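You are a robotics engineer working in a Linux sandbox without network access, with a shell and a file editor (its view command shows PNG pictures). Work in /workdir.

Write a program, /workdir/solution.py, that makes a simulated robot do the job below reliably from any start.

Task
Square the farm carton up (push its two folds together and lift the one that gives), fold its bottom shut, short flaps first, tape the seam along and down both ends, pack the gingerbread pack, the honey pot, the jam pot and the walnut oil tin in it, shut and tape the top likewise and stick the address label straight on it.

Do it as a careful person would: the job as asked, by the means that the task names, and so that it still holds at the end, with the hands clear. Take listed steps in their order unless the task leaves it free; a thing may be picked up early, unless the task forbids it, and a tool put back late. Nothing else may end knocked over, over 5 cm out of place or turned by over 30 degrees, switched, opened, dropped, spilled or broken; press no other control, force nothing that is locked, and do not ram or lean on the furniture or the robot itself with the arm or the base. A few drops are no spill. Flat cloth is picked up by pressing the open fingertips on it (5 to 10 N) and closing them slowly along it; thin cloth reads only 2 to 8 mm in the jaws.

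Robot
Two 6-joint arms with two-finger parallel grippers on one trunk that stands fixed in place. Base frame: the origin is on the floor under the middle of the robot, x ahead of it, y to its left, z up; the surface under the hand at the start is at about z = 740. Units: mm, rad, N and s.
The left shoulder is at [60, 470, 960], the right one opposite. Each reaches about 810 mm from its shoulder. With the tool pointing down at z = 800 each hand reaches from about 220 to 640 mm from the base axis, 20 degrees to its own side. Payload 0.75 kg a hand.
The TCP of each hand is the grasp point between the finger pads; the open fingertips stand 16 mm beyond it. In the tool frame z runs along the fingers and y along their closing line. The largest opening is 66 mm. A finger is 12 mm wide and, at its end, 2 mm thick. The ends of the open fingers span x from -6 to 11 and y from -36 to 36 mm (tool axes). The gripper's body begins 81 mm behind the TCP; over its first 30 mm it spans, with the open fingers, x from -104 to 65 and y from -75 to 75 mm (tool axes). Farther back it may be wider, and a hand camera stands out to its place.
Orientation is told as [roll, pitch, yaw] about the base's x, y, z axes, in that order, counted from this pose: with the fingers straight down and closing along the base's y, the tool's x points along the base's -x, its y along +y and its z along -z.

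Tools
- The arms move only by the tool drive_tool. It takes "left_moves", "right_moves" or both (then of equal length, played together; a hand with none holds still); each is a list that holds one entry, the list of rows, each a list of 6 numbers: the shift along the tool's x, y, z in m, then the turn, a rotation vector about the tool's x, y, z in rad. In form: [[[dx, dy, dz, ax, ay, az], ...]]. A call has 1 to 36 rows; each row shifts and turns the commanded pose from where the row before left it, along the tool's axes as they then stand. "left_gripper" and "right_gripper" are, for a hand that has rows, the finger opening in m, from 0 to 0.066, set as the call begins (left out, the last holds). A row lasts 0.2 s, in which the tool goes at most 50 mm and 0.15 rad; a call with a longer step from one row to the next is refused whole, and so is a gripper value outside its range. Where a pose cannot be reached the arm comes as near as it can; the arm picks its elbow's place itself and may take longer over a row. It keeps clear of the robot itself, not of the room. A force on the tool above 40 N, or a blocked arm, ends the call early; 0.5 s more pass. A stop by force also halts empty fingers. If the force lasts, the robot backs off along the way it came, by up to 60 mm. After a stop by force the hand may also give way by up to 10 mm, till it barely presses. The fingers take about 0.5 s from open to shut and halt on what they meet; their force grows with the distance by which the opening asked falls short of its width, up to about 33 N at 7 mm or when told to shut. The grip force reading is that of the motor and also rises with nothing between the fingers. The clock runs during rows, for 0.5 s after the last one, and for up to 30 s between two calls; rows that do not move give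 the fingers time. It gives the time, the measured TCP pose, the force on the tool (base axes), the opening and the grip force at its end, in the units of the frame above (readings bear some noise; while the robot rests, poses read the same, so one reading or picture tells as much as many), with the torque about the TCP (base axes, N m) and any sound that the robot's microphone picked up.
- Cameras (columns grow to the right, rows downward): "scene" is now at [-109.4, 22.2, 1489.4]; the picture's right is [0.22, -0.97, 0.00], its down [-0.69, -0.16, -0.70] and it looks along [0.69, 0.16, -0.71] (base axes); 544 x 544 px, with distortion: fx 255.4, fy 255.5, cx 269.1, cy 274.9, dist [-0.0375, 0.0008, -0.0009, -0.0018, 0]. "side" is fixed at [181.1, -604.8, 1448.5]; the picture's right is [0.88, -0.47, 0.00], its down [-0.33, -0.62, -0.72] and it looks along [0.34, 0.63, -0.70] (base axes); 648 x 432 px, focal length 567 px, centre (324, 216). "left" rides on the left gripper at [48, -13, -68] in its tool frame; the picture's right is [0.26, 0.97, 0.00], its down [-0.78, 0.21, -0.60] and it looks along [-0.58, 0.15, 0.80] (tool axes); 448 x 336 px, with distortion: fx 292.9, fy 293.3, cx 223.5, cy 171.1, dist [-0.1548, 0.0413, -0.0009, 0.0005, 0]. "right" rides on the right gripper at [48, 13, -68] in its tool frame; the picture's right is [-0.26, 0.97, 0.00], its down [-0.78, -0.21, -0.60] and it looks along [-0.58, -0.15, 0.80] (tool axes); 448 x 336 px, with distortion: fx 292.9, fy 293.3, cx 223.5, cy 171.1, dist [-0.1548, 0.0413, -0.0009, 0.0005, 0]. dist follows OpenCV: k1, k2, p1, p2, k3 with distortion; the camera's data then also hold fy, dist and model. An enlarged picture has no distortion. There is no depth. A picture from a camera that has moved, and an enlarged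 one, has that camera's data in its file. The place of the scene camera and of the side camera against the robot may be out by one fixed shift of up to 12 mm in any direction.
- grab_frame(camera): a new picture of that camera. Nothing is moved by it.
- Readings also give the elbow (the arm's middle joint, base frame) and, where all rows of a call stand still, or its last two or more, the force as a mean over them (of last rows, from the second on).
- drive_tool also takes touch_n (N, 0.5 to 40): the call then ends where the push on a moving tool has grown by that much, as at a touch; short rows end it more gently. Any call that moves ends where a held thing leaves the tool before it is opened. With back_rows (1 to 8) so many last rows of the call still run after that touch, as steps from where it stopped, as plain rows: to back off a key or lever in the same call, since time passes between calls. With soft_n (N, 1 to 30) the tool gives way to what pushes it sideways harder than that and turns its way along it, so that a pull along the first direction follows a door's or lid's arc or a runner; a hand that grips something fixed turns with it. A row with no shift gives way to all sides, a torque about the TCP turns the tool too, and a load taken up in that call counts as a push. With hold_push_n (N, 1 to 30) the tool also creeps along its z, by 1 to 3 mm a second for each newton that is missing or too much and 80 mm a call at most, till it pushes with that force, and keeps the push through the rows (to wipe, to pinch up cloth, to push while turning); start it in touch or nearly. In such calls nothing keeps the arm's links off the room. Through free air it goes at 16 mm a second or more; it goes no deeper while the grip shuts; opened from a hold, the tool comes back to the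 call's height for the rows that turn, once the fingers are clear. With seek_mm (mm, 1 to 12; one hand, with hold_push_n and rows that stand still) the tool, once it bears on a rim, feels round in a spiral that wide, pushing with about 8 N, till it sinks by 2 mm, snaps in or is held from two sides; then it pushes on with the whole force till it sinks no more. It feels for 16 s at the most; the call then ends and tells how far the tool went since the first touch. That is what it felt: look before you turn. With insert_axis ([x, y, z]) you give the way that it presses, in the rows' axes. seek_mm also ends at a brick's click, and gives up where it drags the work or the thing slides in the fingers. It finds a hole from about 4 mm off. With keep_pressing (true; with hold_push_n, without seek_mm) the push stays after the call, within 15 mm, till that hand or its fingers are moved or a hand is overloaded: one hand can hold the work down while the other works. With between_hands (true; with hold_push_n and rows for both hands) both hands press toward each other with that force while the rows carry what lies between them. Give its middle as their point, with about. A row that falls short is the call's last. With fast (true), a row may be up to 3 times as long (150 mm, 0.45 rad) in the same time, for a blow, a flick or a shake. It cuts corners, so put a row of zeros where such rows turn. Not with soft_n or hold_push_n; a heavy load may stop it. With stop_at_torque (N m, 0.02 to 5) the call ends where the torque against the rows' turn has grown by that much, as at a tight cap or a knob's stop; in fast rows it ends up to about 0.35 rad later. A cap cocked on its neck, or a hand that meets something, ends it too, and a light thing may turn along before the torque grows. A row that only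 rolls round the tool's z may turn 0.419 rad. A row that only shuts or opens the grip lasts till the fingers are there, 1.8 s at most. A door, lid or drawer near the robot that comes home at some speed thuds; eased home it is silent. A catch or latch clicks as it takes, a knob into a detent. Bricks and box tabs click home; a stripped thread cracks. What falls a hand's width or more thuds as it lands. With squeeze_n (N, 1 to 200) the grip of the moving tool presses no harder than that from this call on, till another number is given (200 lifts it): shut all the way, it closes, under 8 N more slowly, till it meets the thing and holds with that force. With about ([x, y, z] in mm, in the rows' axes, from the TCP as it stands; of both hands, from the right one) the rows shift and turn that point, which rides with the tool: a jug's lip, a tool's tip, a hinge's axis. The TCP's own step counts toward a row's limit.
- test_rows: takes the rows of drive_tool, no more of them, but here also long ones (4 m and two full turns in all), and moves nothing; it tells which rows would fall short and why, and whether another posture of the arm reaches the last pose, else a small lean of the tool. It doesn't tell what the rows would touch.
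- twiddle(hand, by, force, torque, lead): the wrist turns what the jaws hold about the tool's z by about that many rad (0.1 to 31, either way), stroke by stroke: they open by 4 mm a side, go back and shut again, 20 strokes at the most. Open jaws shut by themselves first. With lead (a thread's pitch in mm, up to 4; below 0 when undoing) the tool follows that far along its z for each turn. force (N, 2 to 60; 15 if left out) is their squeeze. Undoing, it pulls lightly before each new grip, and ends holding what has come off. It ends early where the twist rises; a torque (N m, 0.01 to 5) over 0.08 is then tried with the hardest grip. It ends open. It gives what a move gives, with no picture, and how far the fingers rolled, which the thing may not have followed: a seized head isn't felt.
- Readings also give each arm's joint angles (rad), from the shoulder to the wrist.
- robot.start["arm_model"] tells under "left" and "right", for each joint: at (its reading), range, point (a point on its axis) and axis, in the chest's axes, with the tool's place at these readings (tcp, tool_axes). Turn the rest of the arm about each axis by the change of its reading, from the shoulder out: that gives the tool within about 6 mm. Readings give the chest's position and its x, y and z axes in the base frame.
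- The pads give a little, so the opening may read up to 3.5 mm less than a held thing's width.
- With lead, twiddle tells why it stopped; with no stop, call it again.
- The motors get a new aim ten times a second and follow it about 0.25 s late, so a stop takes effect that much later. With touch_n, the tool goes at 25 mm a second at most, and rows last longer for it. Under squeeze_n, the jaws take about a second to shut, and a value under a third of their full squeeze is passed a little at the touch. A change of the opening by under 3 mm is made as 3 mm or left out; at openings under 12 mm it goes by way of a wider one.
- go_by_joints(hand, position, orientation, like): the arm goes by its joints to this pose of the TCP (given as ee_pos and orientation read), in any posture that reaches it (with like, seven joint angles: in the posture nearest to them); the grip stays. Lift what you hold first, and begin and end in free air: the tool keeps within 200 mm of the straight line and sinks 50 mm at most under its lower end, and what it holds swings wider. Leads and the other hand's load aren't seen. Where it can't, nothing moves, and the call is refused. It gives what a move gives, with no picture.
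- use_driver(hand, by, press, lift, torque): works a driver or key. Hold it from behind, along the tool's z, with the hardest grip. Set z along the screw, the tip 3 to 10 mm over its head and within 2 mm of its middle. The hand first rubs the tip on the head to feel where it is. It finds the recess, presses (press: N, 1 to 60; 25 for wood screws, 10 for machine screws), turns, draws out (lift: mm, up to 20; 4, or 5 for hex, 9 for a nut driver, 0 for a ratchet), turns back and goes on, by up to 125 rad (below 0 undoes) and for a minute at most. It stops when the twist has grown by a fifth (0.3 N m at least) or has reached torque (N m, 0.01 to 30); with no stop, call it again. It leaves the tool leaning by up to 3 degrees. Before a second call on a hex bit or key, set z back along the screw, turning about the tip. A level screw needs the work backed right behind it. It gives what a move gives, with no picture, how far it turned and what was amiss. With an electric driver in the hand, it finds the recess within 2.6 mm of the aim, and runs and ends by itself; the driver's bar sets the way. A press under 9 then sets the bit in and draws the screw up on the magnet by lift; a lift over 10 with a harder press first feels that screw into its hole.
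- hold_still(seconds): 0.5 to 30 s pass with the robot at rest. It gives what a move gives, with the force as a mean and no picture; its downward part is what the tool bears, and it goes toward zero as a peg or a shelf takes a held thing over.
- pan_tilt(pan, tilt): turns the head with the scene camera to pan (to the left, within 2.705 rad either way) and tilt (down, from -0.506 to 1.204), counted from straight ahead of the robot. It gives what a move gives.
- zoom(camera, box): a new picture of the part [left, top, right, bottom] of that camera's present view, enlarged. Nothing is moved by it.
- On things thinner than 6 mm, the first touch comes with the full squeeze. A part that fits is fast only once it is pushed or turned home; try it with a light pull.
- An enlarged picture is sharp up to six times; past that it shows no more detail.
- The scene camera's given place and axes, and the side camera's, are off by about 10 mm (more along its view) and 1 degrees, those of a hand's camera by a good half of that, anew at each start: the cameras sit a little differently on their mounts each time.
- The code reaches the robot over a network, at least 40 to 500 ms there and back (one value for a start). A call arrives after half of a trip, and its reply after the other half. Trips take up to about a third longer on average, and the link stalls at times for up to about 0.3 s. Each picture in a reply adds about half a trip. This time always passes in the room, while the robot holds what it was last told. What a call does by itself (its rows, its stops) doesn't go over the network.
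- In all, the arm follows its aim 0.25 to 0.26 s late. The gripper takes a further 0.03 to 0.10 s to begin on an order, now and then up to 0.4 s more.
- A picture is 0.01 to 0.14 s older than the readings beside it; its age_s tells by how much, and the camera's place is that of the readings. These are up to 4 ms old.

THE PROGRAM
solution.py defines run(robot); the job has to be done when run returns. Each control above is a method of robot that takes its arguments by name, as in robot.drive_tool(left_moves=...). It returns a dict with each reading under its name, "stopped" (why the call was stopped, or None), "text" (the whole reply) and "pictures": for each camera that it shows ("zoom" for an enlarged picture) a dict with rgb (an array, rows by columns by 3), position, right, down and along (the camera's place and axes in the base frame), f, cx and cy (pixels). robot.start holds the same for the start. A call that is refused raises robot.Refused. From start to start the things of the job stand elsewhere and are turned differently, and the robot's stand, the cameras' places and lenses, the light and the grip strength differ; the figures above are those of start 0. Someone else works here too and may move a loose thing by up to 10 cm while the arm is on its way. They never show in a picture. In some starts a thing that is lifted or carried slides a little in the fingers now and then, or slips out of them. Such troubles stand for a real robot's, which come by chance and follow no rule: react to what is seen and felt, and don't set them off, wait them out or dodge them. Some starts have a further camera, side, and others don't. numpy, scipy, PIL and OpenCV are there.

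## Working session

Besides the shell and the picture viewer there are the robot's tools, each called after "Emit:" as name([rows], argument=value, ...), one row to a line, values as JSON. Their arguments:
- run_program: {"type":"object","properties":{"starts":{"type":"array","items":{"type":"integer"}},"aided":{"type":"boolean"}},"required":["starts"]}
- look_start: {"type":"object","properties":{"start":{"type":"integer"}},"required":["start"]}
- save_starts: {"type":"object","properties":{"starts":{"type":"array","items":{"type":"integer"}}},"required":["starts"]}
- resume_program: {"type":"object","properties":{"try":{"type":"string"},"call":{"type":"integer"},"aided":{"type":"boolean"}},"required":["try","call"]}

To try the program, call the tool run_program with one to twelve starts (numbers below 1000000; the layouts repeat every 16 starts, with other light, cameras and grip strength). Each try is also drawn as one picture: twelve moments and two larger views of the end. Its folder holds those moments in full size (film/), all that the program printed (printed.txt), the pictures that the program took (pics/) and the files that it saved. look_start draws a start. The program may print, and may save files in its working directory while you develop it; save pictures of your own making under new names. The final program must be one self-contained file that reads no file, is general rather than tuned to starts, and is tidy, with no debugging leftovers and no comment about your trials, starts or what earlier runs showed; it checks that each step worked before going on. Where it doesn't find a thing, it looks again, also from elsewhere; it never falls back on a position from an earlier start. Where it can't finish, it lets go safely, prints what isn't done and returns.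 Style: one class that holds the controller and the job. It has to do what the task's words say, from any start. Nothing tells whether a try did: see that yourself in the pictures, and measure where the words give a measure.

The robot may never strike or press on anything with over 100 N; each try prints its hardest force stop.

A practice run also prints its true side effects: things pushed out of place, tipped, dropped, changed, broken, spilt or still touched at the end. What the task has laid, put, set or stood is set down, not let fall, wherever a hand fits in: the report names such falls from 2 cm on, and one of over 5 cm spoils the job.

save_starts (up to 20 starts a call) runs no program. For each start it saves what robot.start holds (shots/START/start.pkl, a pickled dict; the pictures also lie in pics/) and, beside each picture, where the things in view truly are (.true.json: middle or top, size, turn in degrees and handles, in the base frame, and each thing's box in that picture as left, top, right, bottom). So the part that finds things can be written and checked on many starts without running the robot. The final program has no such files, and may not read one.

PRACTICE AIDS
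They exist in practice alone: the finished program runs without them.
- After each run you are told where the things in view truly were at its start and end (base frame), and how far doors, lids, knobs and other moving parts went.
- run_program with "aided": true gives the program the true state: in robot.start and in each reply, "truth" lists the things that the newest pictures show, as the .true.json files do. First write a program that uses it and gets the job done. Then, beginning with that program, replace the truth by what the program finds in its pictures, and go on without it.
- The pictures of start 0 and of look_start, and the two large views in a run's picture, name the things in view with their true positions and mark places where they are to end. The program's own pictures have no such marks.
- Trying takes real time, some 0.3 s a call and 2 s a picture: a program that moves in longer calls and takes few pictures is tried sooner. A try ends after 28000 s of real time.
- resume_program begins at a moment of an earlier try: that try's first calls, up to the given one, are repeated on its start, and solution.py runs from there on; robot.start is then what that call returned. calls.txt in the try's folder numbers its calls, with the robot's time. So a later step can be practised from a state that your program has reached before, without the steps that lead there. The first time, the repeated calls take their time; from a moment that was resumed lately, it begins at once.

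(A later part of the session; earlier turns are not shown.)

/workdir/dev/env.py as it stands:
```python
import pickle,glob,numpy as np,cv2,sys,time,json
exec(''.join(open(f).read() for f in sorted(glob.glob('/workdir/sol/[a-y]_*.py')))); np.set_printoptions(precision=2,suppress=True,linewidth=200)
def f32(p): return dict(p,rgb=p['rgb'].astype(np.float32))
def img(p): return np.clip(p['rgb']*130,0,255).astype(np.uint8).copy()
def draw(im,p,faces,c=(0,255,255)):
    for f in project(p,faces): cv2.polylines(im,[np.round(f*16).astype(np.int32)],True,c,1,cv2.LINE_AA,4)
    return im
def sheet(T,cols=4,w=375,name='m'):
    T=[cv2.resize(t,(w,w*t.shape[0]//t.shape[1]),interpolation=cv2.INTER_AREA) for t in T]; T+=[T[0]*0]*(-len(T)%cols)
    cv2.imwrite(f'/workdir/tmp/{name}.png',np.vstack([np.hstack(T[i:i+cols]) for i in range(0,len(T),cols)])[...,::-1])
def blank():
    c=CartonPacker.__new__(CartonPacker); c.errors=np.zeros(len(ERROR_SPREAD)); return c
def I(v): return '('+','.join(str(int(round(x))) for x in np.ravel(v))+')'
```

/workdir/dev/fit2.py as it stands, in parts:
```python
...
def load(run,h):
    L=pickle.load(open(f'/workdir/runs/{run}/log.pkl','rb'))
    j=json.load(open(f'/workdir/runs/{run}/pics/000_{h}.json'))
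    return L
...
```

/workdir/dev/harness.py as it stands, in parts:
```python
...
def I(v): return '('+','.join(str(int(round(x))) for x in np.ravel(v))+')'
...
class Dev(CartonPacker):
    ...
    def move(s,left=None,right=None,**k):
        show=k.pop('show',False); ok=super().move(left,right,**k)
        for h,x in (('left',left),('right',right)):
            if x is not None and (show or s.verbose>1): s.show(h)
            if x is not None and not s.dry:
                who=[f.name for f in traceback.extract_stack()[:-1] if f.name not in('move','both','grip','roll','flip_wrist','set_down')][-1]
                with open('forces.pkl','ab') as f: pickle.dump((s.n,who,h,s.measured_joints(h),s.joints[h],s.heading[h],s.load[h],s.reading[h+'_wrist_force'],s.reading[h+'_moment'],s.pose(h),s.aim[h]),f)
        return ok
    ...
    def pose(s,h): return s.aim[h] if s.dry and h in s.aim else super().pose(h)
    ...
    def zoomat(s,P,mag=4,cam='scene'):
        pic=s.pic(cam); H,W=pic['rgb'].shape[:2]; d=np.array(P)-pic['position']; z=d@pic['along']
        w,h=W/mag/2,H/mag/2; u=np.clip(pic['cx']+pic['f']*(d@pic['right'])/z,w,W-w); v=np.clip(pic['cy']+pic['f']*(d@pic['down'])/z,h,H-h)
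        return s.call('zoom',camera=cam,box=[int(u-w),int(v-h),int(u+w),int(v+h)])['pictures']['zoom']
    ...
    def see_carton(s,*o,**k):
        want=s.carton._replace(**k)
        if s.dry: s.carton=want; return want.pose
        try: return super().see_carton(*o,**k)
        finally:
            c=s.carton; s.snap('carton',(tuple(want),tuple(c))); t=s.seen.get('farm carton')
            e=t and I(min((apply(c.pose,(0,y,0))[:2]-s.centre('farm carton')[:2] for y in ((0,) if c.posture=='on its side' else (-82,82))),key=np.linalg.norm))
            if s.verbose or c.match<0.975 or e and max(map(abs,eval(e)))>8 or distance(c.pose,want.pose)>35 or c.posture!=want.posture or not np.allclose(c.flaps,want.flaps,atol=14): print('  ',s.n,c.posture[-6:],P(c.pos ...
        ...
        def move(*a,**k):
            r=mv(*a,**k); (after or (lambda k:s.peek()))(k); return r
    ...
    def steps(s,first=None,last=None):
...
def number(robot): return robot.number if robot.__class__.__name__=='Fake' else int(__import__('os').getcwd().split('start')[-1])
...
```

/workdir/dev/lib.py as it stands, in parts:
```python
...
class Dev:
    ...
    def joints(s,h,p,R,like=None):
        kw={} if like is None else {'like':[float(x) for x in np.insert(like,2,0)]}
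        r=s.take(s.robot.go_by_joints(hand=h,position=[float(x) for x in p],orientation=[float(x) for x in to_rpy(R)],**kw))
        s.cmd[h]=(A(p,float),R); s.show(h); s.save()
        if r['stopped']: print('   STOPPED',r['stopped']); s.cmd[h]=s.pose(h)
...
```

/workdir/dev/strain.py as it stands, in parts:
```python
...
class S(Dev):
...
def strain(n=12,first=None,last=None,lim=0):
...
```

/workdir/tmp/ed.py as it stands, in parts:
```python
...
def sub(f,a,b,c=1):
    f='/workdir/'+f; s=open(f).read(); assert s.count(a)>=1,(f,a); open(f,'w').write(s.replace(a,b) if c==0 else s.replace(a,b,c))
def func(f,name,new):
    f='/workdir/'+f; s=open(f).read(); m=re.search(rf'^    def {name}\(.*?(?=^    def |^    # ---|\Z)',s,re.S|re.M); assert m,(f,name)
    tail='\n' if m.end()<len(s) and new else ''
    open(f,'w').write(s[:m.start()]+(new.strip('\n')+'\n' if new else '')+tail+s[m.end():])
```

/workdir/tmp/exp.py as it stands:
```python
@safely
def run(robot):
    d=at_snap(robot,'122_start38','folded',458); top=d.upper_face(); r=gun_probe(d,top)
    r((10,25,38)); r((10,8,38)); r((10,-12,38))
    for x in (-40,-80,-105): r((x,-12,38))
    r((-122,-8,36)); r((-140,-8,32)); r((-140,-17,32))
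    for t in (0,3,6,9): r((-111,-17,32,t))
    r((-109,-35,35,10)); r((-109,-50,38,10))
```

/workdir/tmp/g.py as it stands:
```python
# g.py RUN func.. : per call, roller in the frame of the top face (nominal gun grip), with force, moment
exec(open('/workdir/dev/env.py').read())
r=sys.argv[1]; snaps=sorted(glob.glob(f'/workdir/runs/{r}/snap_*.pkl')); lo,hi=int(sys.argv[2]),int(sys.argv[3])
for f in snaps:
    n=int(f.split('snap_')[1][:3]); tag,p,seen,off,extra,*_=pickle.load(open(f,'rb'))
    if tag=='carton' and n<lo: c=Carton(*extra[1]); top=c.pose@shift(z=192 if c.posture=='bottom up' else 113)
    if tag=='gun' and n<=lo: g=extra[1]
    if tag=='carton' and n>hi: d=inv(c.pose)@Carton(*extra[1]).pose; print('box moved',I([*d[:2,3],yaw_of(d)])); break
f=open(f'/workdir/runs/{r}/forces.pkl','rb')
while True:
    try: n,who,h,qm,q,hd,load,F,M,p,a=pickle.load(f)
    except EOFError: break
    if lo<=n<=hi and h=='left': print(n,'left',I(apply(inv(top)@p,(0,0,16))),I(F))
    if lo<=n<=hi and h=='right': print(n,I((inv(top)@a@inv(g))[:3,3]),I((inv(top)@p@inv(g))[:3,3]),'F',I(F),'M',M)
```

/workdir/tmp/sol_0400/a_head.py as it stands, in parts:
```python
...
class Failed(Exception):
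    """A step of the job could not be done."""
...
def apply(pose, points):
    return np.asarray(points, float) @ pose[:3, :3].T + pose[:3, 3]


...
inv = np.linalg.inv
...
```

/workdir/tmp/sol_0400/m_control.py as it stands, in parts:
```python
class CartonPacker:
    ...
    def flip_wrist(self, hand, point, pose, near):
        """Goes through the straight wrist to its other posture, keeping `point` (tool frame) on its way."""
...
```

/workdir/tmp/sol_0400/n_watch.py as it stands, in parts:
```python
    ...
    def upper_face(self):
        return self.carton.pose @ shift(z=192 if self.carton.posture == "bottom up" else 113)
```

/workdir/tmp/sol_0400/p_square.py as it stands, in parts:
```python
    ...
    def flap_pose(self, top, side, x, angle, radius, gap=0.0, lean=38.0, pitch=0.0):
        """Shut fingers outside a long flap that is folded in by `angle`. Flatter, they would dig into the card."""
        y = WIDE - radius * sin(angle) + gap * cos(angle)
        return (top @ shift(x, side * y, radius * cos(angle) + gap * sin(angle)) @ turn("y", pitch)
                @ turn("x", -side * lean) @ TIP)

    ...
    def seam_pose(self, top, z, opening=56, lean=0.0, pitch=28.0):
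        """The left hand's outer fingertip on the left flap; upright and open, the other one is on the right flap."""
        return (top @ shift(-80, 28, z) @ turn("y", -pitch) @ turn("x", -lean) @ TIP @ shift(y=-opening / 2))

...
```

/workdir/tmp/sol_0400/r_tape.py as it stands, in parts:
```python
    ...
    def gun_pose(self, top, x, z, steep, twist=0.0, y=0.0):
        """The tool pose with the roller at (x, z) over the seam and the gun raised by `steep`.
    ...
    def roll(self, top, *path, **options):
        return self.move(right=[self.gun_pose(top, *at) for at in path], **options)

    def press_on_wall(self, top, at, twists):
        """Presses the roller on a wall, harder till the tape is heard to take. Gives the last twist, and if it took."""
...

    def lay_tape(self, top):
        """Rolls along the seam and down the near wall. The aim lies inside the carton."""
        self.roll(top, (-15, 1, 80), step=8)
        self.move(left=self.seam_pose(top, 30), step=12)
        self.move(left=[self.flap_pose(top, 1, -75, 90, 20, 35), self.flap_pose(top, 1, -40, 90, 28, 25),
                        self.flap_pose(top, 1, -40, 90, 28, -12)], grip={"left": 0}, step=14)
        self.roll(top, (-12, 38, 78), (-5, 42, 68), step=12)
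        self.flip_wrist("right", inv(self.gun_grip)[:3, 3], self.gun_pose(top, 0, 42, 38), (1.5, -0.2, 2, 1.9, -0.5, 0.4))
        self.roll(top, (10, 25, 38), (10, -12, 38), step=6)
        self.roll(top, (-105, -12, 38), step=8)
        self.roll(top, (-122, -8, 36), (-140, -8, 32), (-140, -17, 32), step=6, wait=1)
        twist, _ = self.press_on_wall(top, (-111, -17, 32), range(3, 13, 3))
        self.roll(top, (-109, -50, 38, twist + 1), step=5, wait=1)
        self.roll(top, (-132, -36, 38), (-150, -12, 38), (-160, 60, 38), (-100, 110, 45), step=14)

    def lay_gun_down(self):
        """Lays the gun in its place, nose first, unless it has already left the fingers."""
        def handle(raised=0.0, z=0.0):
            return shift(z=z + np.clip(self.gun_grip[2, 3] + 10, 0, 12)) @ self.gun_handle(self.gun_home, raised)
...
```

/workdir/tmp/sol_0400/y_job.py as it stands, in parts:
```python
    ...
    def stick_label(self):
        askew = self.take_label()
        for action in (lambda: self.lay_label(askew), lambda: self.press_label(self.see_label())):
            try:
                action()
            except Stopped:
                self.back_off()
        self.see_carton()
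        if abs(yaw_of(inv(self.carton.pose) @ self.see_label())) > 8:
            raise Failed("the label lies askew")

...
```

```bash
cd /workdir; cat dev/strain.py dev/b tmp/ed.py; grep -n "def flap_pose" -A8 sol/*.py; grep -n "def seam_pose" -A6 sol/*.py; grep -n "def upper_face" -A4 sol/*.py; cat sol/n_watch.py
```

```text
# dry-run the whole job and print, per step and hand: worst friction force reading, least joint margin, least gap to platform
exec(open('/workdir/dev/env.py').read()); exec(open('/workdir/dev/harness.py').read())
import io,contextlib,os
os.chdir('/workdir/tmp')
KP=np.array([43,265,227,10,37,10])
def jac(h,q):
    fr,tool=arm_frames(h,q); ax=np.array([f[:3,i]*(-SIDE[h] if i==2 else 1) for f,i in zip(fr,(2,1,1,2,1,2))])
    return np.vstack([np.cross(ax,tool[:3,3]-fr[:,:3,3]).T/1000,ax.T])
DETAIL=99
HP=hand_points(30)
class S(Dev):
    def plan_rows(s,h,poses):
        st=super().plan_rows(h,poses)
        who=[f.name for f in traceback.extract_stack()[:-1] if f.name not in('move','both','grip','roll','<dictcomp>','flip_wrist','set_down')][-1]
        r=s.rec.setdefault((s.stage,who),{}).setdefault(h,[0,9,999,None,None])
        for pose,_,q,hd in st:
            own,car=weight_torques(h,q,s.load[h]); tau=KP*(JOINT_FRICTION+FRICTION_BY_TORQUE*np.abs(own+car))*hd
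            J=jac(h,q); F=np.linalg.norm(np.linalg.solve(J@J.T+1e-4*np.eye(6),J@(tau-car))[:3])
            m=np.minimum(q-JOINT_LOW,JOINT_HIGH-q)
            if F>r[0]: r[0]=F; r[3]=q
            if F>DETAIL: print('   ',who,h[0],'F%.0f j3=%.2f'%(F,q[2]),I(pose[:3,3]),'z',pose[:3,2].round(2),file=sys.stderr)
            if m.min()<r[1]: r[1]=m.min(); r[4]=m.argmin()+1
            r[2]=min(r[2],gap(apply(pose,HP),{'platform':place(0,0)}))
        return st
    def mark(s,name): s.stage=name
def strain(n=12,first=None,last=None,lim=0):
    class Fake:
        start=pickle.load(open('/workdir/shots/12/start.pkl','rb')); number=n
        def __getattr__(s,name): return lambda **k:{'stopped':None,'text':'','pictures':{'scene':None}}
    d=S(Fake()); d.rec={}; d.stage=''
    try:
        with contextlib.redirect_stdout(io.StringIO()): d.steps(first,last)
    except Failed as e: print('FAIL',e,[f.name for f in traceback.extract_tb(e.__traceback__)][2:])
    for (stage,who),r in d.rec.items():
        if max(v[0] for v in r.values())>lim or min(v[1] for v in r.values())<0.15 or min(v[2] for v in r.values())<25:
            print(f'{stage:9}{who:18}',*[f"{h[0]} F{v[0]:3.0f} j3={v[3][2]:.2f} m{v[1]:.2f}(j{v[4]}) gap{v[2]:4.0f} |" for h,v in r.items()])
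if __name__=='__main__' and len(sys.argv)>1:
    for a in sys.argv[2:]: exec(a)
    strain(int(sys.argv[1]),lim=20)
#!/bin/bash
# build solution.py = sol parts + harness + experiment from stdin (or -r: the last one), then dry-run
if [ "$2" != "-r" ]; then cat > /workdir/tmp/exp.py; fi
cat /workdir/sol/[a-y]_*.py /workdir/dev/harness.py /workdir/tmp/exp.py > /workdir/solution.py; python3 /workdir/dev/dry2.py $1
import re
def sub(f,a,b,c=1):
    f='/workdir/'+f; s=open(f).read(); assert s.count(a)>=1,(f,a); open(f,'w').write(s.replace(a,b) if c==0 else s.replace(a,b,c))
def func(f,name,new):
    f='/workdir/'+f; s=open(f).read(); m=re.search(rf'^    def {name}\(.*?(?=^    def |^    # ---|\Z)',s,re.S|re.M); assert m,(f,name)
    tail='\n' if m.end()<len(s) and new else ''
    open(f,'w').write(s[:m.start()]+(new.strip('\n')+'\n' if new else '')+tail+s[m.end():])
sol/p_square.py:224:    def flap_pose(self, top, side, x, angle, radius, gap=0.0, lean=38.0, pitch=0.0):
sol/p_square.py-225-        """Shut fingers outside a long flap that is folded in by `angle`. Flatter, they would dig into the card."""
sol/p_square.py-226-        y = WIDE - radius * sin(angle) + gap * cos(angle)
sol/p_square.py-227-        return (top @ shift(x, side * y, radius * cos(angle) + gap * sin(angle)) @ turn("y", pitch)
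sol/p_square.py-228-                @ turn("x", -side * lean) @ TIP)
sol/p_square.py-229-
sol/p_square.py-230-    def shut_long_flaps(self, top):
sol/p_square.py-231-        """Shuts the left flap while the right hand still has the right one, then that one too."""
sol/p_square.py-232-        def tips(side, *path):
sol/p_square.py:256:    def seam_pose(self, top, z, opening=56, lean=0.0, pitch=28.0):
sol/p_square.py-257-        """The left hand's outer fingertip on the left flap; upright and open, the other one is on the right flap."""
sol/p_square.py-258-        return (top @ shift(-80, 28, z) @ turn("y", -pitch) @ turn("x", -lean) @ TIP @ shift(y=-opening / 2))
sol/p_square.py-259-
sol/p_square.py-260-    def hold_seam(self, top):
sol/p_square.py-261-        """The left hand rights itself and opens, so that it keeps both long flaps down; the right hand leaves."""
sol/p_square.py-262-        self.move(left=self.seam_pose(top, -4, 0, 22, 20), step=9)
sol/n_watch.py:82:    def upper_face(self):
sol/n_watch.py-83-        return self.carton.pose @ shift(z=192 if self.carton.posture == "bottom up" else 113)

    def evidence(self, picture, *colours):
        """Evidence for these colours; none from the arms, the things on the table or the backdrop."""
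        rows, columns = np.indices(picture["rgb"].shape[:2])
        pixels = project(self.backdrop, on_level(picture, np.dstack([columns, rows]), TABLE))
        hidden = sample(self.backdrop["alike"], pixels) > 0
        for hand in SIDE:
            offsets, foot = arm_errors(self.errors, hand)
            frames, tool = arm_frames(hand, self.measured_joints(hand) + offsets)
            arm = paint(picture, np.concatenate([apply(foot @ tool, HAND_COVER), apply(foot @ frames[3], FOREARM_COVER)]))
            hidden |= (arm > 0) & coloured(picture, "grey")
        for name, pose in self.obstacles("poster", "platform", "label").items():
            thing = paint(picture, apply(pose, shape(*(block(*part) for part in BULK[name]))))
            hidden |= (cv2.dilate(thing, np.ones((7, 7))) > 0) & coloured(picture, *colours)
        own = cv2.medianBlur(np.uint8(coloured(picture, *colours)), 3) > 0
        return evidence_for(picture, own) * ~hidden

    def see_carton(self, *others, **changes):
        """The carton's place, fitted from how it was and the changes that are expected.

        One of the other guesses is taken only if it fits clearly better.
        """
        expected = self.carton._replace(**changes)
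        for radius, reach in ((250, 0), (400, 80)):
            picture = self.look(carton_parts(expected).mean((0, 1)), radius)
            evidence = self.evidence(picture, "card", "shaded card", "tape")
            fits = [(fit_carton(picture, evidence, guess._replace(pose=shift(x, y) @ guess.pose)), guess is expected)
                    for guess in (expected, *others) for x in {-reach, 0, reach} for y in {-reach, 0, reach}]
            best = max(fits, key=lambda fit: fit[0].match + 0.008 * fit[1])[0]
            if best.match > 0.96:
                self.carton = best
                return best.pose
        raise Failed(f"the carton isn't seen {expected.posture}")

    def change_carton(self, action, **outcome):
        """Does something to the carton, and again as long as it is seen unchanged."""
        for _ in range(3):
            wanted = self.carton._replace(**outcome)
            try:
                action()
            except Stopped:
                self.back_off()
                self.see_carton(wanted)
            else:
                self.park(*SIDE)
                self.see_carton(self.carton, **outcome)
            if self.carton.posture == wanted.posture and np.allclose(self.carton.flaps, wanted.flaps, atol=17):
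                return
        raise Failed("the carton stays as it was")

    def slide_carton(self, spot):
        """Unless the carton is at `spot`, takes it between the fingertips of both hands and slides it there."""
        def tips(pose, side, gap=0.0):
            return pose @ shift(0, side * (WIDE + 4 + gap), height) @ turn("x", -side * 42) @ TIP

        height = self.upper_face()[2, 3] - TABLE - 30
        for _ in range(2):
            box = self.carton.pose
            if distance(box, spot) < 25 and abs(wrap(yaw_of(box) - yaw_of(spot))) < 8:
                return
            way = [box, box] + [blend(box, spot, share / 4) for share in range(5)]
            try:
                for hand, side in SIDE.items():
                    self.swing(hand, shift(z=130) @ tips(box, side, 50), USUAL_POSTURE)
                self.both(lambda s: tips(box, s, 25), grip={"left": 0, "right": 0}, step=22)
                self.both(lambda s: tips(box, s), step=6)
                self.both(lambda s: [tips(pose, s) for pose in way], step=9, wait=1, between_hands=True, hold_push_n=8)
                self.both(lambda s: tips(spot, s, 30), step=8)
                self.both(lambda s: shift(z=110) @ tips(spot, s, 50))
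                self.park(*SIDE)
            except Stopped:
                self.back_off()
            self.see_carton(self.carton, pose=spot)

    def see_gun(self):
        """Finds how the gun lies in the hand."""
        picture = self.look(apply(self.pose("right") @ inv(self.gun_grip), (-140, 20, 0)), 200)
        self.gun_grip, match = fit_gun(picture, self.evidence(picture, "red", "tape"), self.pose("right"), self.gun_grip)
        if match < 0.3:
            raise Stopped("the tape gun isn't seen in the hand")

    def upper_face(self):
        return self.carton.pose @ shift(z=192 if self.carton.posture == "bottom up" else 113)
```

```bash
cd /workdir; cat > tmp/nw.py <<'E'
src=open('/workdir/dev/strain.py').read().split("if __name__")[0]; exec(src)
def variant(xe,xf,s0,s1,sw,zw,near=(1.5, -0.2, 2, 1.9, -0.5, 0.4)):
    def rollA(s,top): s.roll(top,(xe,1,s0),step=8)
    def liftB(s,top): s.roll(top,(xe+3,38,s0-2),(xf,42,s0-12),step=12)
    def flipC(s,top): s.flip_wrist("right", inv(s.gun_grip)[:3, 3], s.gun_pose(top, xf, 42, s1), near)
    def downD(s,top): s.roll(top,(-140,30,sw+4),(-140,zw,sw),step=8)
    def wallE(s,top): s.roll(top,(-111,zw,sw,3),(-111,zw,sw,12),step=6)
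    def lowF(s,top): s.roll(top,(-109,-50,38,8),step=6)
    def lay_tape(s,top):
        s.roll(top,(-15,1,80),step=8)
        for f in (rollA,liftB,flipC,downD,wallE,lowF):
            f(s,top); print(f.__name__,s.joints['right'].round(2),I(s.aim['right'][:3,3]),file=sys.stderr) if V else 0
        s.roll(top, (-132, -36, 38), (-150, -12, 38), (-160, 60, 38), (-100, 110, 45), step=14)
    S.lay_tape=lay_tape
    class Fake:
        start=pickle.load(open('/workdir/shots/12/start.pkl','rb')); number=12
        def __getattr__(s,name): return lambda **k:{'stopped':None,'text':'','pictures':{'scene':None}}
    d=S(Fake()); d.rec={}; d.stage=''
    try:
        with contextlib.redirect_stdout(io.StringIO()): d.steps(None,'taped2')
    except Failed as e: print('FAIL',e,[f.name for f in traceback.extract_tb(e.__traceback__)][2:])
    for (stage,who),r in d.rec.items():
        if who[-1] in 'ABCDEF': print(f'{stage:9}{who:8}',*[f"{h[0]} F{v[0]:3.0f} j3={v[3][2]:.2f} m{v[1]:.2f}(j{v[4]}) gap{v[2]:4.0f} |" for h,v in r.items()])
V=1
for a in sys.argv[1:]: print(a); variant(*eval(a))
E
python3 tmp/nw.py "-108,-100,80,38,25,-24" 2>&1
```

```text
rollA [ 1.16 -0.14  1.79  0.1   0.57  2.79] (242,-30,1120)
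-108,-100,80,38,25,-24
FAIL the right hand can't reach [ 211.  -23. 1157.] ['<lambda>', 'seal', 'tape', 'lay_tape', 'liftB', 'roll', 'move', 'move', 'plan_rows', 'plan_rows']
folded   rollA    r F 25 j3=1.69 m0.26(j6) gap 252 |
```

```bash
cd /workdir; sed -i 's/(xe+3,38,s0-2),(xf,42,s0-12)/(xe+3,38,s0),(xf,42,s0)/' tmp/nw.py; python3 tmp/nw.py "-108,-100,80,38,25,-24" "-108,-80,76,30,22,-24" 2>&1
```

```text
rollA [ 1.16 -0.14  1.79  0.1   0.57  2.79] (242,-30,1120)
liftB [ 1.13 -0.13  1.65  0.12  0.71  2.78] (249,-31,1161)
flipC [ 1.75 -0.05  1.87  1.87 -0.9   0.57] (127,-5,1113)
downD [ 1.96  0.24  1.94  1.6  -1.13  0.9 ] (60,9,1016)
wallE [ 1.91  0.26  2.01  1.44 -1.2   0.87] (89,3,1016)
lowF [ 1.8   0.12  2.04  1.55 -0.96  0.94] (118,-4,1021)
rollA [1.2  0.1  1.77 0.14 0.35 2.76] (244,33,1041)
liftB [1.18 0.08 1.67 0.14 0.48 2.75] (251,31,1082)
flipC [ 1.71  0.2   1.82  1.68 -0.79  0.82] (128,53,1034)
downD [ 1.9   0.52  1.79  1.46 -1.06  1.06] (61,65,937)
wallE [ 1.86  0.55  1.84  1.32 -1.16  1.02] (90,60,937)
lowF [ 1.76  0.42  1.91  1.38 -0.91  1.15] (119,54,942)
rollA [ 1.22 -0.15  1.81 -0.07  0.55  2.93] (229,-27,1120)
liftB [ 1.14 -0.13  1.66  0.05  0.69  2.77] (256,-33,1161)
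flipC [ 1.77 -0.01  1.93  1.71 -0.95  0.65] (129,-6,1095)
downD [ 1.97  0.28  1.93  1.57 -1.17  0.91] (55,10,1008)
wallE [ 1.93  0.3   2.01  1.41 -1.24  0.88] (83,4,1008)
lowF [ 1.8   0.12  2.04  1.55 -0.96  0.94] (118,-4,1021)
rollA [ 1.26  0.09  1.79 -0.13  0.33  2.98] (231,35,1041)
liftB [1.19 0.08 1.67 0.04 0.46 2.78] (258,30,1082)
flipC [ 1.73  0.26  1.86  1.52 -0.87  0.89] (130,53,1016)
downD [ 1.92  0.56  1.78  1.45 -1.11  1.05] (56,66,929)
wallE [ 1.87  0.59  1.83  1.3  -1.2   1.02] (84,61,929)
lowF [ 1.76  0.42  1.91  1.38 -0.91  1.15] (119,54,942)
-108,-100,80,38,25,-24
folded   rollA    r F 25 j3=1.69 m0.26(j6) gap 252 |
folded   liftB    r F 20 j3=1.65 m0.26(j6) gap 261 |
folded   flipC    r F 24 j3=1.87 m0.39(j6) gap 211 |
folded   downD    r F 24 j3=1.85 m0.70(j5) gap 125 |
folded   wallE    r F 26 j3=1.96 m0.64(j5) gap 114 |
folded   lowF     r F 26 j3=2.02 m0.67(j5) gap 117 |
packed   rollA    r F 27 j3=1.67 m0.29(j6) gap 174 |
packed   liftB    r F 17 j3=1.75 m0.28(j6) gap 183 |
packed   flipC    r F 26 j3=1.73 m0.40(j6) gap 158 |
packed   downD    r F 25 j3=1.77 m0.70(j2) gap  46 |
packed   wallE    r F 28 j3=1.83 m0.67(j2) gap  35 |
packed   lowF     r F 28 j3=1.85 m0.69(j2) gap  38 |
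-108,-80,76,30,22,-24
folded   rollA    r F 25 j3=1.69 m0.13(j6) gap 250 |
folded   liftB    r F 27 j3=1.66 m0.14(j6) gap 259 |
folded   flipC    r F 24 j3=1.93 m0.39(j6) gap 206 |
folded   downD    r F 24 j3=1.85 m0.66(j5) gap 114 |
folded   wallE    r F 26 j3=1.96 m0.59(j5) gap 104 |
folded   lowF     r F 26 j3=2.01 m0.63(j5) gap 108 |
packed   rollA    r F 27 j3=1.67 m0.07(j6) gap 171 |
packed   liftB    r F 27 j3=1.67 m0.09(j6) gap 181 |
packed   flipC    r F 26 j3=1.74 m0.36(j6) gap 130 |
packed   downD    r F 25 j3=1.76 m0.66(j2) gap  35 |
packed   wallE    r F 29 j3=1.82 m0.63(j2) gap  25 |
packed   lowF     r F 29 j3=1.84 m0.65(j2) gap  29 |
```

```bash
cd /workdir; cat sol/c_fold.py sol/d_room.py; python3 tmp/g.py 122_start38 440 475; python3 -c "
import pickle
for r in ('122_start38','122_start32','122_start40'): print(r,{k:v[0] for k,v in pickle.load(open(f'/workdir/runs/{r}/marks.pkl','rb')).items()})"
```

```text
# The carton's own frame has x along the seam and z toward the end that is worked on. For each way that it
# stands: that frame over its place on the table, and how far the flaps at the other end stand out.
POSTURES = {"on its side": (shift(WALL / 2, 0, 2) @ turn("z", -90) @ turn("x", 90), FLAP),
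            "bottom up": (shift(z=FLAP), FLAP),
            "on its end": (shift(WALL / 2, 0, LONG + 3) @ turn("y", -90), 2),
            "upright": (shift(z=2), 2)}

# The flaps: left, right, far and near. Their angles count inward from straight.
FLAP_HINGES = [turn("z", yaw) @ shift(out, 0, z) for yaw, out, z in
               ((90, WIDE + 2, WALL + 2), (-90, WIDE + 2, WALL + 2), (0, LONG + 1.5, WALL - 2), (180, LONG + 1.5, WALL - 2))]
FLAP_SHAPES = [block(-1.5, 1.5, -half, half, 0, FLAP) for half in (LONG, LONG, WIDE - 2, WIDE - 2)]
OPEN, SPLAYED, SHUT = (0, 0, 0, 0), (-50, -50, 0, 0), (90, 90, 90, 90)
SPRUNG = ((45, 45, 85, 85), (45, 0, 85, 85), (90, 45, 85, 85), (45, 90, 85, 85))
Carton = namedtuple("Carton", "posture pose corner flaps match")


def carton_parts(carton):
    """The body and the four flaps; `corner` is the angle between the walls."""
    frame, legs = POSTURES[carton.posture]
    skew = np.eye(4)
    skew[:2, 1] = cos(carton.corner), sin(carton.corner)
    parts = [block(-LONG - 2.5, LONG + 2.5, -WIDE - 3, WIDE + 3, -legs, WALL + 1)]
    parts += [apply(hinge @ turn("y", -angle), flap) for hinge, flap, angle in zip(FLAP_HINGES, FLAP_SHAPES, carton.flaps)]
    return apply(carton.pose @ frame @ skew @ shift(y=(WIDE + 2) * (carton.posture == "on its side")), parts)


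def fit_carton(picture, evidence, carton):
    """Fits the place, the skew and the flaps in turn. What the outline doesn't show stays as it was expected."""
    expected, area = carton, paint(picture, carton_parts(carton)).sum()

    def placed(numbers):
        return carton._replace(pose=place(*numbers[:2], TABLE, numbers[2]), corner=[*numbers, carton.corner][3])

    def worth(flaps):
        mask = paint(picture, carton_parts(carton._replace(flaps=flaps)))
        return evidence[mask > 0].sum() - area * 2e-5 * np.square(np.subtract(flaps, expected.flaps)).sum()

    limp = POSTURES[carton.posture][1] == FLAP and min(carton.flaps[2:]) < 80
    for count, size in ((3, 2), (3 + limp, 0.5), (3 + limp, 0.15)):
        start = (*carton.pose[:2, 3], yaw_of(carton.pose), carton.corner)[:count]
        carton = placed(fit_shape(picture, evidence, lambda numbers: carton_parts(placed(numbers)), start,
                                  np.array([12, 12, 6, 8][:count]), (size,))[0])
        for i in np.flatnonzero(np.less(expected.flaps, 80)):
            angles = expected.flaps[i] + np.arange(-16, 17)
            carton = carton._replace(flaps=max(((*carton.flaps[:i], angle, *carton.flaps[i + 1:])
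                                                for angle in angles), key=worth))
    mask = paint(picture, carton_parts(carton)) > 0
    patches = cv2.connectedComponents(np.uint8(evidence > 0.5))[1]
    joined = (patches > 0) & np.isin(patches, patches[mask])
    wrong = (joined & ~mask).sum() + (mask & (evidence < -0.8)).sum()
    return carton._replace(match=(joined.sum() - wrong) / max(1, joined.sum(), area / 3))


# The red and the orange parts of the tape gun, from its roller: the handle, the roll, and the tape round the roller.
GUN_PARTS = shape(block(-292, -160, 24, 46, -17, 17), drum(-106, 61, 56, -24, 24),
                  np.concatenate([drum(0, 0, 12.5, -24, 24), block(-70, -68, 80, 82, -24, 24)]))


def fit_gun(picture, evidence, tool, grip):
    """The tool's pose in the frame of the gun that it holds: the gun may have turned and slid from `grip`."""
    def moved(numbers):
        pivot, twist, along, across = numbers
        handle = shift(*grip[:3, 3])
        return handle @ shift(along, 0, across) @ turn("y", pivot) @ turn("z", twist) @ inv(handle) @ grip

    def parts_of(numbers):
        return apply(tool @ inv(moved(numbers)), GUN_PARTS)

    numbers, covered = fit_shape(picture, evidence, parts_of, np.zeros(4), np.array([4, 4, 8, 6]), (1, 0.5, 0.15))
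    return moved(numbers), covered / max(1, paint(picture, parts_of(numbers)).sum())


# The room that things take up, as blocks about their poses on the table.
BULK = {name: [(-size[0] / 2, size[0] / 2, -size[1] / 2, size[1] / 2, -20, size[2])] for name, (_, size, *_) in GOODS.items()}
BULK.update({
    "tape gun": [(-153, -20, -30, 0, -20, 48), (-21, 91, -45, 66, -20, 58), (60, 155, -63, -20, -20, 58)],
    "label": [(-26, 92, -60, 60, -20, 75), (-50, 50, -32, 32, 70, 76)],
    "poster": [(max(0, z) / 2 - 4, 185, -210, 210, z - 20, z + 20) for z in range(0, 270, 20)],
    "carton": [(-LONG - 3, LONG + 3, -WIDE - 3, WIDE + 3, -20, WALL + 4)],
    "platform": [(-300, 180, -620, 620, 75, 93)],
})


def lattice(x0, x1, y0, y1, z0, z1, spacing=22):
    axes = [np.linspace(a, b, int(np.ceil((b - a) / spacing)) + 1) for a, b in ((x0, x1), (y0, y1), (z0, z1))]
    return np.stack(np.meshgrid(*axes), -1).reshape(-1, 3)


def hand_points(opening=0.0):
    """Points all over a hand, in the tool frame: the fingers, their rail, and the cameras on either side."""
    fingers = [(x * (6 + 0.3 * back), side * (opening / 2 + 1 + y * 0.4 * back), 16 - back)
               for back in range(0, 80, 15) for x in (-1, 0, 1) for y in (0, 1) for side in (1, -1)]
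    return np.concatenate([fingers, lattice(-20, 20, -77, 77, -103, -73), lattice(38, 66, -25, 25, -92, -62),
                           lattice(-115, -60, -22, 22, -142, -95)])


def gap(points, things):
    """How far the nearest of the points is from the things (name: pose); below 0 if it is inside."""
    nearest = np.inf
    for name, pose in things.items():
        blocks = np.array(BULK[name], float)
        local = apply(inv(pose), points).reshape(-1, 1, 3)
        beyond = np.maximum(blocks[:, ::2] - local, local - blocks[:, 1::2])
        nearest = min(nearest, (np.linalg.norm(beyond.clip(0), axis=2) + beyond.max(2).clip(None, 0)).min())
    return nearest


def swept(poses, points):
    return np.concatenate([apply(pose, points) for pose in poses])


def distance(a, b):
    return np.linalg.norm(a[:3, 3] - b[:3, 3])


FLAT_POINTS = lattice(-136, 136, -190, 190, 5, 5)

# More than enough to cover a hand (tool frame) and a forearm (frame of its roll joint) in a picture.
HAND_COVER = shape(block(-25, 25, -45, 45, -75, 16), block(-28, 28, -82, 82, -108, -68),
                   block(-120, 70, -30, 30, -150, -60), block(-42, 42, -42, 42, -240, -100))
FOREARM_COVER = shape(block(-42, 42, -42, 42, -330, 30))
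box moved (2,-1,0)
122_start38 {'cal': 60, 'squared': 355, 'folded': 420}
122_start32 {'cal': 60, 'squared': 285, 'folded': 350, 'taped': 407, 'over': 433, 'packed': 529, 'taped2': 761}
122_start40 {'cal': 60, 'squared': 157, 'folded': 222, 'taped': 349, 'over': 375, 'packed': 451, 'taped2': 515}Traceback (most recent call last):
  File "/workdir/tmp/g.py", line 14, in <module>
    if lo<=n<=hi and h=='right': print(n,I((inv(top)@a@inv(g))[:3,3]),I((inv(top)@p@inv(g))[:3,3]),'F',I(F),'M',M)
                                                           ^
NameError: name 'g' is not defined
```

```bash
cd /workdir; python3 - <<'E'
exec(open('tmp/ed.py').read())
func('sol/r_tape.py','lay_tape','''
    def lay_tape(self, top):
        """Rolls along the seam and down the near wall. The aim lies inside the carton.

        The grip bears little torque, so the gun is always held about square to what it presses on.
        """
        self.roll(top, (-15, 1, 80), step=8)
        self.move(left=self.seam_pose(top, 30), step=12)
        self.move(left=[self.flap_pose(top, 1, -75, 90, 20, 35), self.flap_pose(top, 1, -40, 90, 28, 25),
                        self.flap_pose(top, 1, -40, 90, 28, -12)], grip={"left": 0}, step=14)
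        self.roll(top, (-106, 1, 80), step=8, wait=2)
        self.roll(top, (-100, 42, 80), step=10)
        self.flip_wrist("right", inv(self.gun_grip)[:3, 3], self.gun_pose(top, -100, 42, 38), (1.7, 0, 2, 1.8, -0.8, 0.7))
        self.roll(top, (-144, 30, 29), (-142, -26, 25), step=9)
        twist, _ = self.press_on_wall(top, (-117, -26, 25), range(0, 16, 3))
        self.roll(top, (-114, -48, 32, twist + 1), step=5, wait=1)
        self.roll(top, (-132, -36, 34), (-150, -12, 38), (-160, 60, 38), (-100, 110, 45), step=14)
''')
sub('sol/y_job.py','        self.see_carton()\n        if abs(yaw','        if abs(yaw')
E
dev/b 6 <<'E'
@safely
def run(robot):
    n=number(robot)
    src,mark={38:('122_start38','folded'),32:('122_start32','packed'),40:('122_start40','folded'),6:('122_start38','folded')}[n]
    d=Dev(robot,src,mark); d.verbose=0
    roll=d.roll
    def r(top,*p,**k):
        h=len(d.heard); ok=roll(top,*p,**k)
        if p[-1][0]<-90 and not d.dry:
            T=inv(top)@d.pose('right')@inv(d.gun_grip); print(d.n,p[-1],I(T[:3,3]),'F',I(d.reading['right_wrist_force']),'M',d.reading['right_moment'][1],''.join(x[7] for x in d.heard[h:]))
        return ok
    d.roll=r
    lies=d.tape_lies
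    def once():
        ok=lies(); print('lies',ok,d.sounds if not d.dry else ''); 
        if d.dry: return ok
        d.zoomat(apply(d.upper_face(),(-80,0,0)),5); raise Failed('end')
    d.tape_lies=once
    d.steps(mark,{'folded':'taped','packed':'taped2'}[mark])
E
```

```text
dry ok
```

Emit:
resume_program(try="122_start38", call=420, aided=true)

```text
start 38: the program ran to its end; ended at 824 s after 62 calls; force stops 4, the hardest at 44 N; side effects: none; picture: runs/125_start38/film.png
truly, at the start (base frame, mm): farm carton middle [339.0, 80.0, 742.0], turned -99.0 degrees; gingerbread pack middle [251.0, 327.0, 761.0], turned -13.0 degrees; farm carton inside top [290.0, 88.0, 823.0], turned -99.0 degrees; honey pot middle [218.0, -236.0, 769.0], turned 55.0 degrees; jam pot middle [384.0, -225.0, 769.0], turned -70.0 degrees; walnut oil tin middle [313.0, 449.0, 774.0], turned -149.0 degrees; address label middle [383.0, 306.0, 815.0], turned -75.0 degrees; farm carton back wall middle [314.0, -78.0, 751.0], turned to 178.0 degrees (shut 90.0, open 0.0); farm carton back top flap middle [409.0, -93.0, 751.0], turned to 0.0 degrees (shut 90.0, open 0.0); farm carton back bottom flap middle [219.0, -62.0, 751.0], turned to 0.0 degrees (shut 90.0, open 0.0); farm carton front top flap middle [434.0, 65.0, 742.0], turned to 0.0 degrees (shut 90.0, open 0.0); farm carton left wall middle [344.0, 110.0, 748.0], turned to 2.0 degrees (shut 90.0, open 0.0); farm carton left top flap middle [435.0, 95.0, 748.0], turned to 0.0 degrees (shut 90.0, open 0.0); farm carton front bottom flap middle [244.0, 95.0, 742.0], turned to 0.0 degrees (shut 90.0, open 0.0); farm carton left bottom flap middle [252.0, 125.0, 748.0], turned to 0.0 degrees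 (shut 90.0, open 0.0); label feeder middle [415.0, 315.0, 777.0], turned -75.0 degrees
truly, at the end (base frame, mm): farm carton middle [325.0, -147.0, 876.0], turned -12.0 degrees; gingerbread pack middle [251.0, 327.0, 761.0], turned -13.0 degrees; farm carton inside top [342.0, -67.0, 926.0], turned -12.0 degrees; honey pot middle [291.0, -507.0, 769.0], turned 55.0 degrees; jam pot middle [544.0, -281.0, 769.0], turned -70.0 degrees; walnut oil tin middle [313.0, 449.0, 774.0], turned -149.0 degrees; address label middle [369.0, 338.0, 815.0], turned -93.0 degrees; label feeder middle [402.0, 336.0, 777.0], turned -93.0 degrees; red tape gun middle [407.0, -383.0, 769.0], turned 5.0 degrees; farm carton front bottom flap middle [333.0, -107.0, 932.0], turned to 90.0 degrees (shut 90.0, open 0.0); farm carton right bottom flap middle [415.0, -81.0, 928.0], turned to 90.0 degrees (shut 90.0, open 0.0)
truly, parts that move: farm carton back wall turns from 90 (shut) to 0 (open) degrees: 178 at the start, 48.5 to 178 on the way, 92.4 at the end; farm carton back top flap turns from 90 (shut) to 0 (open) degrees: 0 at the start, -9.7 to 13.4 on the way, -0.6 at the end; farm carton back bottom flap turns from 90 (shut) to 0 (open) degrees: 0 at the start, -19.8 to 90.3 on the way, 90.3 at the end; farm carton front top flap turns from 90 (shut) to 0 (open) degrees: 0 at the start, -1 to 10.4 on the way, 3.9 at the end; farm carton left wall turns from 90 (shut) to 0 (open) degrees: 2 at the start, 2 to 131.5 on the way, 87.6 at the end; farm carton left top flap turns from 90 (shut) to 0 (open) degrees: 0 at the start, -9.6 to 0 on the way, -0.8 at the end; farm carton front bottom flap turns from 90 (shut) to 0 (open) degrees: 0 at the start, -9 to 90.3 on the way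, 90 at the end; farm carton left bottom flap turns from 90 (shut) to 0 (open) degrees: 0 at the start, -21.1 to 116.6 on the way, 90 at the end
 gun (-181,33,-15) (0,3,0)  gun (-189,33,-11) (0,4,-1) 456 (-106, 1, 80) (-103,4,13) F (6,7,5) M 0.22 r
457 (-100, 42, 80) (-98,-2,49) F (-4,-5,-10) M -0.03 
459 (-142, -26, 25) (-142,0,-27) F (0,2,0) M 0.54 
460 (-117, -26, 25, 0) (-119,3,-28) F (-6,8,-7) M 0.34 
461 (-117, -26, 25, 3) (-115,2,-21) F (-1,2,0) M 0.76 
462 (-117, -26, 25, 6) (-111,2,-13) F (0,-1,-1) M 0.87 
463 (-117, -26, 25, 9) (-110,1,-7) F (-1,-2,-1) M 1.09 r
464 (-114, -48, 32, 10) (-104,5,-24) F (-8,9,-8) M 0.56 r
465 (-100, 110, 45) (-99,1,110) F (-2,1,-8) M 0.13 s
lies True ['451:r', '452:snapr', '453:rr', '456:rr', '463:r', '464:r', '465:snap']
FAILED Failed taped 451:r 452:snapr 453:rr 456:rr 463:r 464:r 465:snap end ['<lambda>', 'seal', 'once']
#480 l p(330,470,1131) e(0,0,1) r(0,0,0) F(0,-1,-5) w0.0
#480 r p(330,-471,1133) e(0,-1,3) r(0,-1,0) F(2,1,-2) w49.8
     fb=90 rb=90 ('(325,-147,876)', -12.0, 90)
```

```bash
cd /workdir; ls runs/125_start38/pics | tail -8; grep -h "==" runs/122_start3[258]/printed.txt runs/122_start4[01]/printed.txt | cut -c1-420; cat tmp/z.py
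```

```text
534_scene.json
534_scene.png
535_zoom.json
535_zoom.png
536_scene.json
536_scene.png
537_zoom.json
537_zoom.png
== cal 60       ('(375,26,742)', -11.0, 0)
== squared 285 == folded 350  gun (-181,33,-14) (0,3,1)  gun (-188,33,-10) (0,4,-1) == taped 407 382:r 383:rr 384:rr 386:r 389:r 390:rr 391:r 392:r 394:snap
== over 433   #449 run/run/steps/pack_all/pack/pick/pick STOPPED in row 6 (left hand): the held thing left the tool; the commanded pose is now the 
== packed 529  gun (-180,33,-13) (0,2,2)  gun (-192,33,-5) (0,1,-1)   #586 teps/seal/tape/put_gun_back/lay_gun_down STOPPED in row 7 (right hand): the held thing left the tool; the commanded pose is now the
 gun (-179,33,-14) (0,3,2)  gun (-192,33,-4) (0,0,-1) == taped2 761 568:r 569:rrrr 570:rr 572:r 575:r 576:rrr 584:snap 586:thud 623:r 624:rr 625:rr 630:r 631:rrr 638:snap 679:r 680:rr 681:rr 682:r 683:r 686:r 687:rrr 695:snap 734:r 735:rsnapr 736:rr 738:r 741:r 742:rr 746:r 747:rsnapr 748:snap  plan (-15, 30, 0)  label (6,-2) -5.3 FAILED Failed label the carton isn't seen upright ['stick_label', 'see_carton', 'see_ca
== cal 60       None
== squared 226 == folded 291  gun (-184,33,-13) (0,3,1)  gun (-191,33,-7) (0,1,0) == taped 347 322:r 323:rrr 324:rr 329:r 330:rr 331:r 332:r 333:r 334:snap
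== over 373 == packed 449  gun (-184,33,-14) (0,3,1)  gun (-191,33,-11) (0,4,1) == taped2 514 489:r 490:rr 491:rr 493:r 496:r 497:rr 499:r 500:rsnapr 501:snap  plan (-15, 30, 0)  label (3,-1) -3.5 FAILED Failed label the carton isn't seen upright ['stick_label', 'see_carton', 'see_carton']
== cal 60       ('(339,80,742)', -99.0, 0)
== squared 355 146:thud 199:thud == folded 420  gun (-182,33,-14) (0,3,0)  gun (-188,33,-10) (0,4,-1)     tape NOT all there 479
== cal 60       ('(450,-40,742)', -90.0, 0)
== squared 157 == folded 222  gun (-183,33,19) (0,-2,-4)   jump 256 tape gun (468,-509,5) (483,-504,5)
 gun (-181,33,-12) (0,3,1)  gun (-195,33,-7) (0,1,-1) == taped 349 272:r 273:rr 274:rr 279:r 280:rrr 282:r 284:snap 324:r 325:rrr 326:rr 331:r 332:rrr 334:r 335:r 336:snap
== over 375 == packed 451  gun (-182,33,-11) (0,3,0)  gun (-192,33,-11) (0,5,-1) == taped2 515 490:r 491:rr 492:rr 497:r 498:rr 500:r 501:r 502:snap  plan (-15, 30, 0)  label (4,-1) -2.2 FAILED Failed label the carton isn't seen upright ['stick_label', 'see_carton', 'see_carton']
== cal 60       ('(438,39,742)', -104.0, 0)
== squared 214 == folded 279  gun (-178,33,-14) (0,3,1)  gun (-192,33,-9) (0,3,-1) == taped 335 310:r 311:rrr 312:rr 317:r 318:rr 319:r 320:r 322:snap
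== over 361 == packed 437  gun (-176,33,-14) (0,3,1)  gun (-194,33,-8) (0,2,0)   #491 teps/seal/tape/put_gun_back/lay_gun_down STOPPED in row 8 (right hand): the held thing left the tool; the commanded pose is now the
 gun (-176,33,-11) (0,5,-4) == taped2 519 476:r 477:rrr 478:rr 483:r 484:rr 485:r 486:r 487:r 488:snaprsnap 491:thud  plan (-15, 30, 0)  label (3,-3) -3.4 FAILED Failed label the carton isn't seen upright ['stick_label', 'see_carton', 'see_carton']
import glob,sys
from PIL import Image
# z.py n cols [width]: sheet of the last n zoom pictures of the last run
D=sorted(glob.glob('/workdir/runs/*'))[-1] if len(sys.argv)<5 else sorted(glob.glob('/workdir/runs/'+sys.argv[4]+'*'))[-1]
n,c=int(sys.argv[1]),int(sys.argv[2]); w=int(sys.argv[3]) if len(sys.argv)>3 else 1400//c
fs=sorted(glob.glob(D+'/pics/*zoom*.png'),key=lambda f:int(f.split('/')[-1].split('_')[0]))[-n:]
im=Image.new('RGB',(w*c,w*-(-len(fs)//c)))
for i,f in enumerate(fs):
    a=Image.open(f); m=min(a.size); a=a.crop(((a.width-m)//2,(a.height-m)//2,(a.width+m)//2,(a.height+m)//2)); im.paste(a.resize((w,w),Image.LANCZOS),(i%c*w,i//c*w))
im.save('/workdir/tmp/m.png'); print(D,len(fs))
```

```bash
cd /workdir; python3 tmp/z.py 2 2 600
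```

```text
/workdir/runs/125_start38 2
```

View /workdir/tmp/m.png

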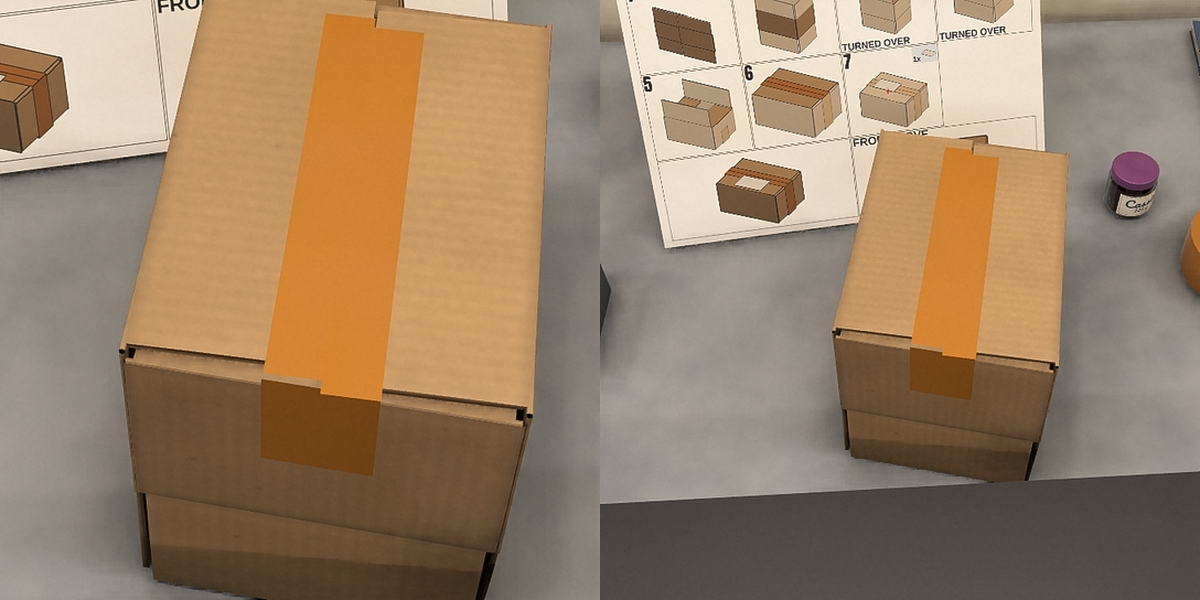

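```bash
cd /workdir; python3 tmp/g.py 125_start38 449 456; python3 tmp/g.py 122_start40 270 274;  python3 tmp/g.py 122_start35 320 324; python3 tmp/g.py 122_start32 733 736; python3 tmp/g.py 122_start32 566 570; grep -E "^ *(45[0-6]) " runs/125_start38/calls.txt | cut -c1-200
```

```text
box moved (2,0,0)
449 (135,0,20) (135,1,20) F (-9,-7,-8) M [-0.01, 0.37, 0.25]
450 (135,0,-36) (134,-3,-39) F (-10,-4,-6) M [0.01, -0.03, -0.08]
451 (97,0,-31) (109,-3,-31) F (-8,-6,-8) M [-0.18, -0.65, -0.19]
452 (88,0,1) (86,8,15) F (-5,-2,2) M [0.11, 0.16, -0.13]
453 (-15,0,1) (-11,3,14) F (8,5,5) M [-0.19, 0.2, 0.12]
454 left (-85,-2,35) (-3,8,-7)
455 left (-38,48,3) (2,-3,18)
456 (-106,0,1) (-103,4,13) F (6,7,5) M [-0.33, 0.22, 0.08]
box moved (2,1,1)
270 (135,0,20) (134,0,19) F (-11,-8,-10) M [-0.02, 0.33, 0.24]
271 (135,0,-36) (134,-3,-37) F (-5,-2,-4) M [-0.07, 0.16, 0.12]
272 (97,0,-31) (113,-5,-32) F (-10,-6,-9) M [-0.11, -0.98, -0.24]
273 (88,0,1) (84,5,13) F (-10,-4,-3) M [0.11, 0.08, -0.23]
274 (-15,0,1) (-11,3,12) F (8,6,5) M [-0.3, 0.16, 0.21]
box moved (3,-2,0)
320 (135,0,20) (133,1,19) F (-13,-8,-12) M [0.25, -0.04, -0.16]
321 (135,0,-36) (134,-1,-36) F (-14,-7,-9) M [0.06, -0.13, -0.2]
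322 (97,0,-31) (116,-6,-32) F (-11,-7,-9) M [-0.2, -1.17, -0.22]
323 (88,0,1) (83,8,15) F (-10,-5,-1) M [0.03, 0.18, -0.19]
324 (-15,0,1) (-11,5,14) F (9,7,7) M [-0.17, 0.16, 0.15]
box moved (3,-2,0)
733 (135,0,-36) (134,0,-35) F (-13,-8,-6) M [0.03, -0.06, -0.15]
734 (97,0,-31) (113,-5,-30) F (-10,-8,-5) M [-0.11, -1.0, -0.13]
735 (88,0,1) (84,6,14) F (-11,-6,0) M [-0.05, 0.16, -0.18]
736 (-15,0,1) (-12,5,13) F (7,8,2) M [-0.18, 0.13, 0.15]
box moved (3,-1,0)
566 (135,0,20) (132,0,20) F (-12,-8,-8) M [0.2, 0.04, -0.12]
567 (135,0,-36) (134,1,-34) F (-13,-9,-6) M [0.01, -0.08, -0.13]
568 (97,0,-31) (116,-4,-29) F (-6,-7,-5) M [-0.13, -1.01, -0.11]
569 (88,0,1) (85,7,14) F (-9,-7,1) M [0.0, 0.23, -0.17]
570 (-15,0,1) (-11,4,13) F (8,8,2) M [-0.14, 0.14, 0.15]
450 749.7 s drive_tool
451 751.4 s drive_tool
452 757.9 s drive_tool
453 761.3 s drive_tool
454 762.8 s drive_tool
455 766.6 s drive_tool
456 770.2 s drive_tool
```

```bash
cd /workdir; python3 - <<'E'
exec(open('tmp/ed.py').read())
func('sol/r_tape.py','start_tape','''
    def start_tape(self, top):
        """Sticks the tape's end on the far wall and rolls up over the edge."""
        self.roll(top, (135, -36, 88), step=12)
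        twist, taken = self.press_on_wall(top, (120, -36, 90), range(-7, -23, -3))
        self.roll(top, (120, -36, 90, twist - 3), (120, -18, 90, twist - 3), step=5, wait=1)
        self.roll(top, (120, -2, 90, twist - 1), (94, 22, 84), (90, 22, 82), (88, 1, 80), (103, 1, 80), step=6, wait=1)
        return taken
''')
E
sed -i 's/if p\[-1\]\[0\]<-90 and not d.dry/if abs(p[-1][0])>90 and p[-1][1]<5 and not d.dry/; s/(-80,0,0)),5)/(0,0,0)),4.5)/' tmp/exp.py; dev/b 6 -r
```

```text
dry ok
```

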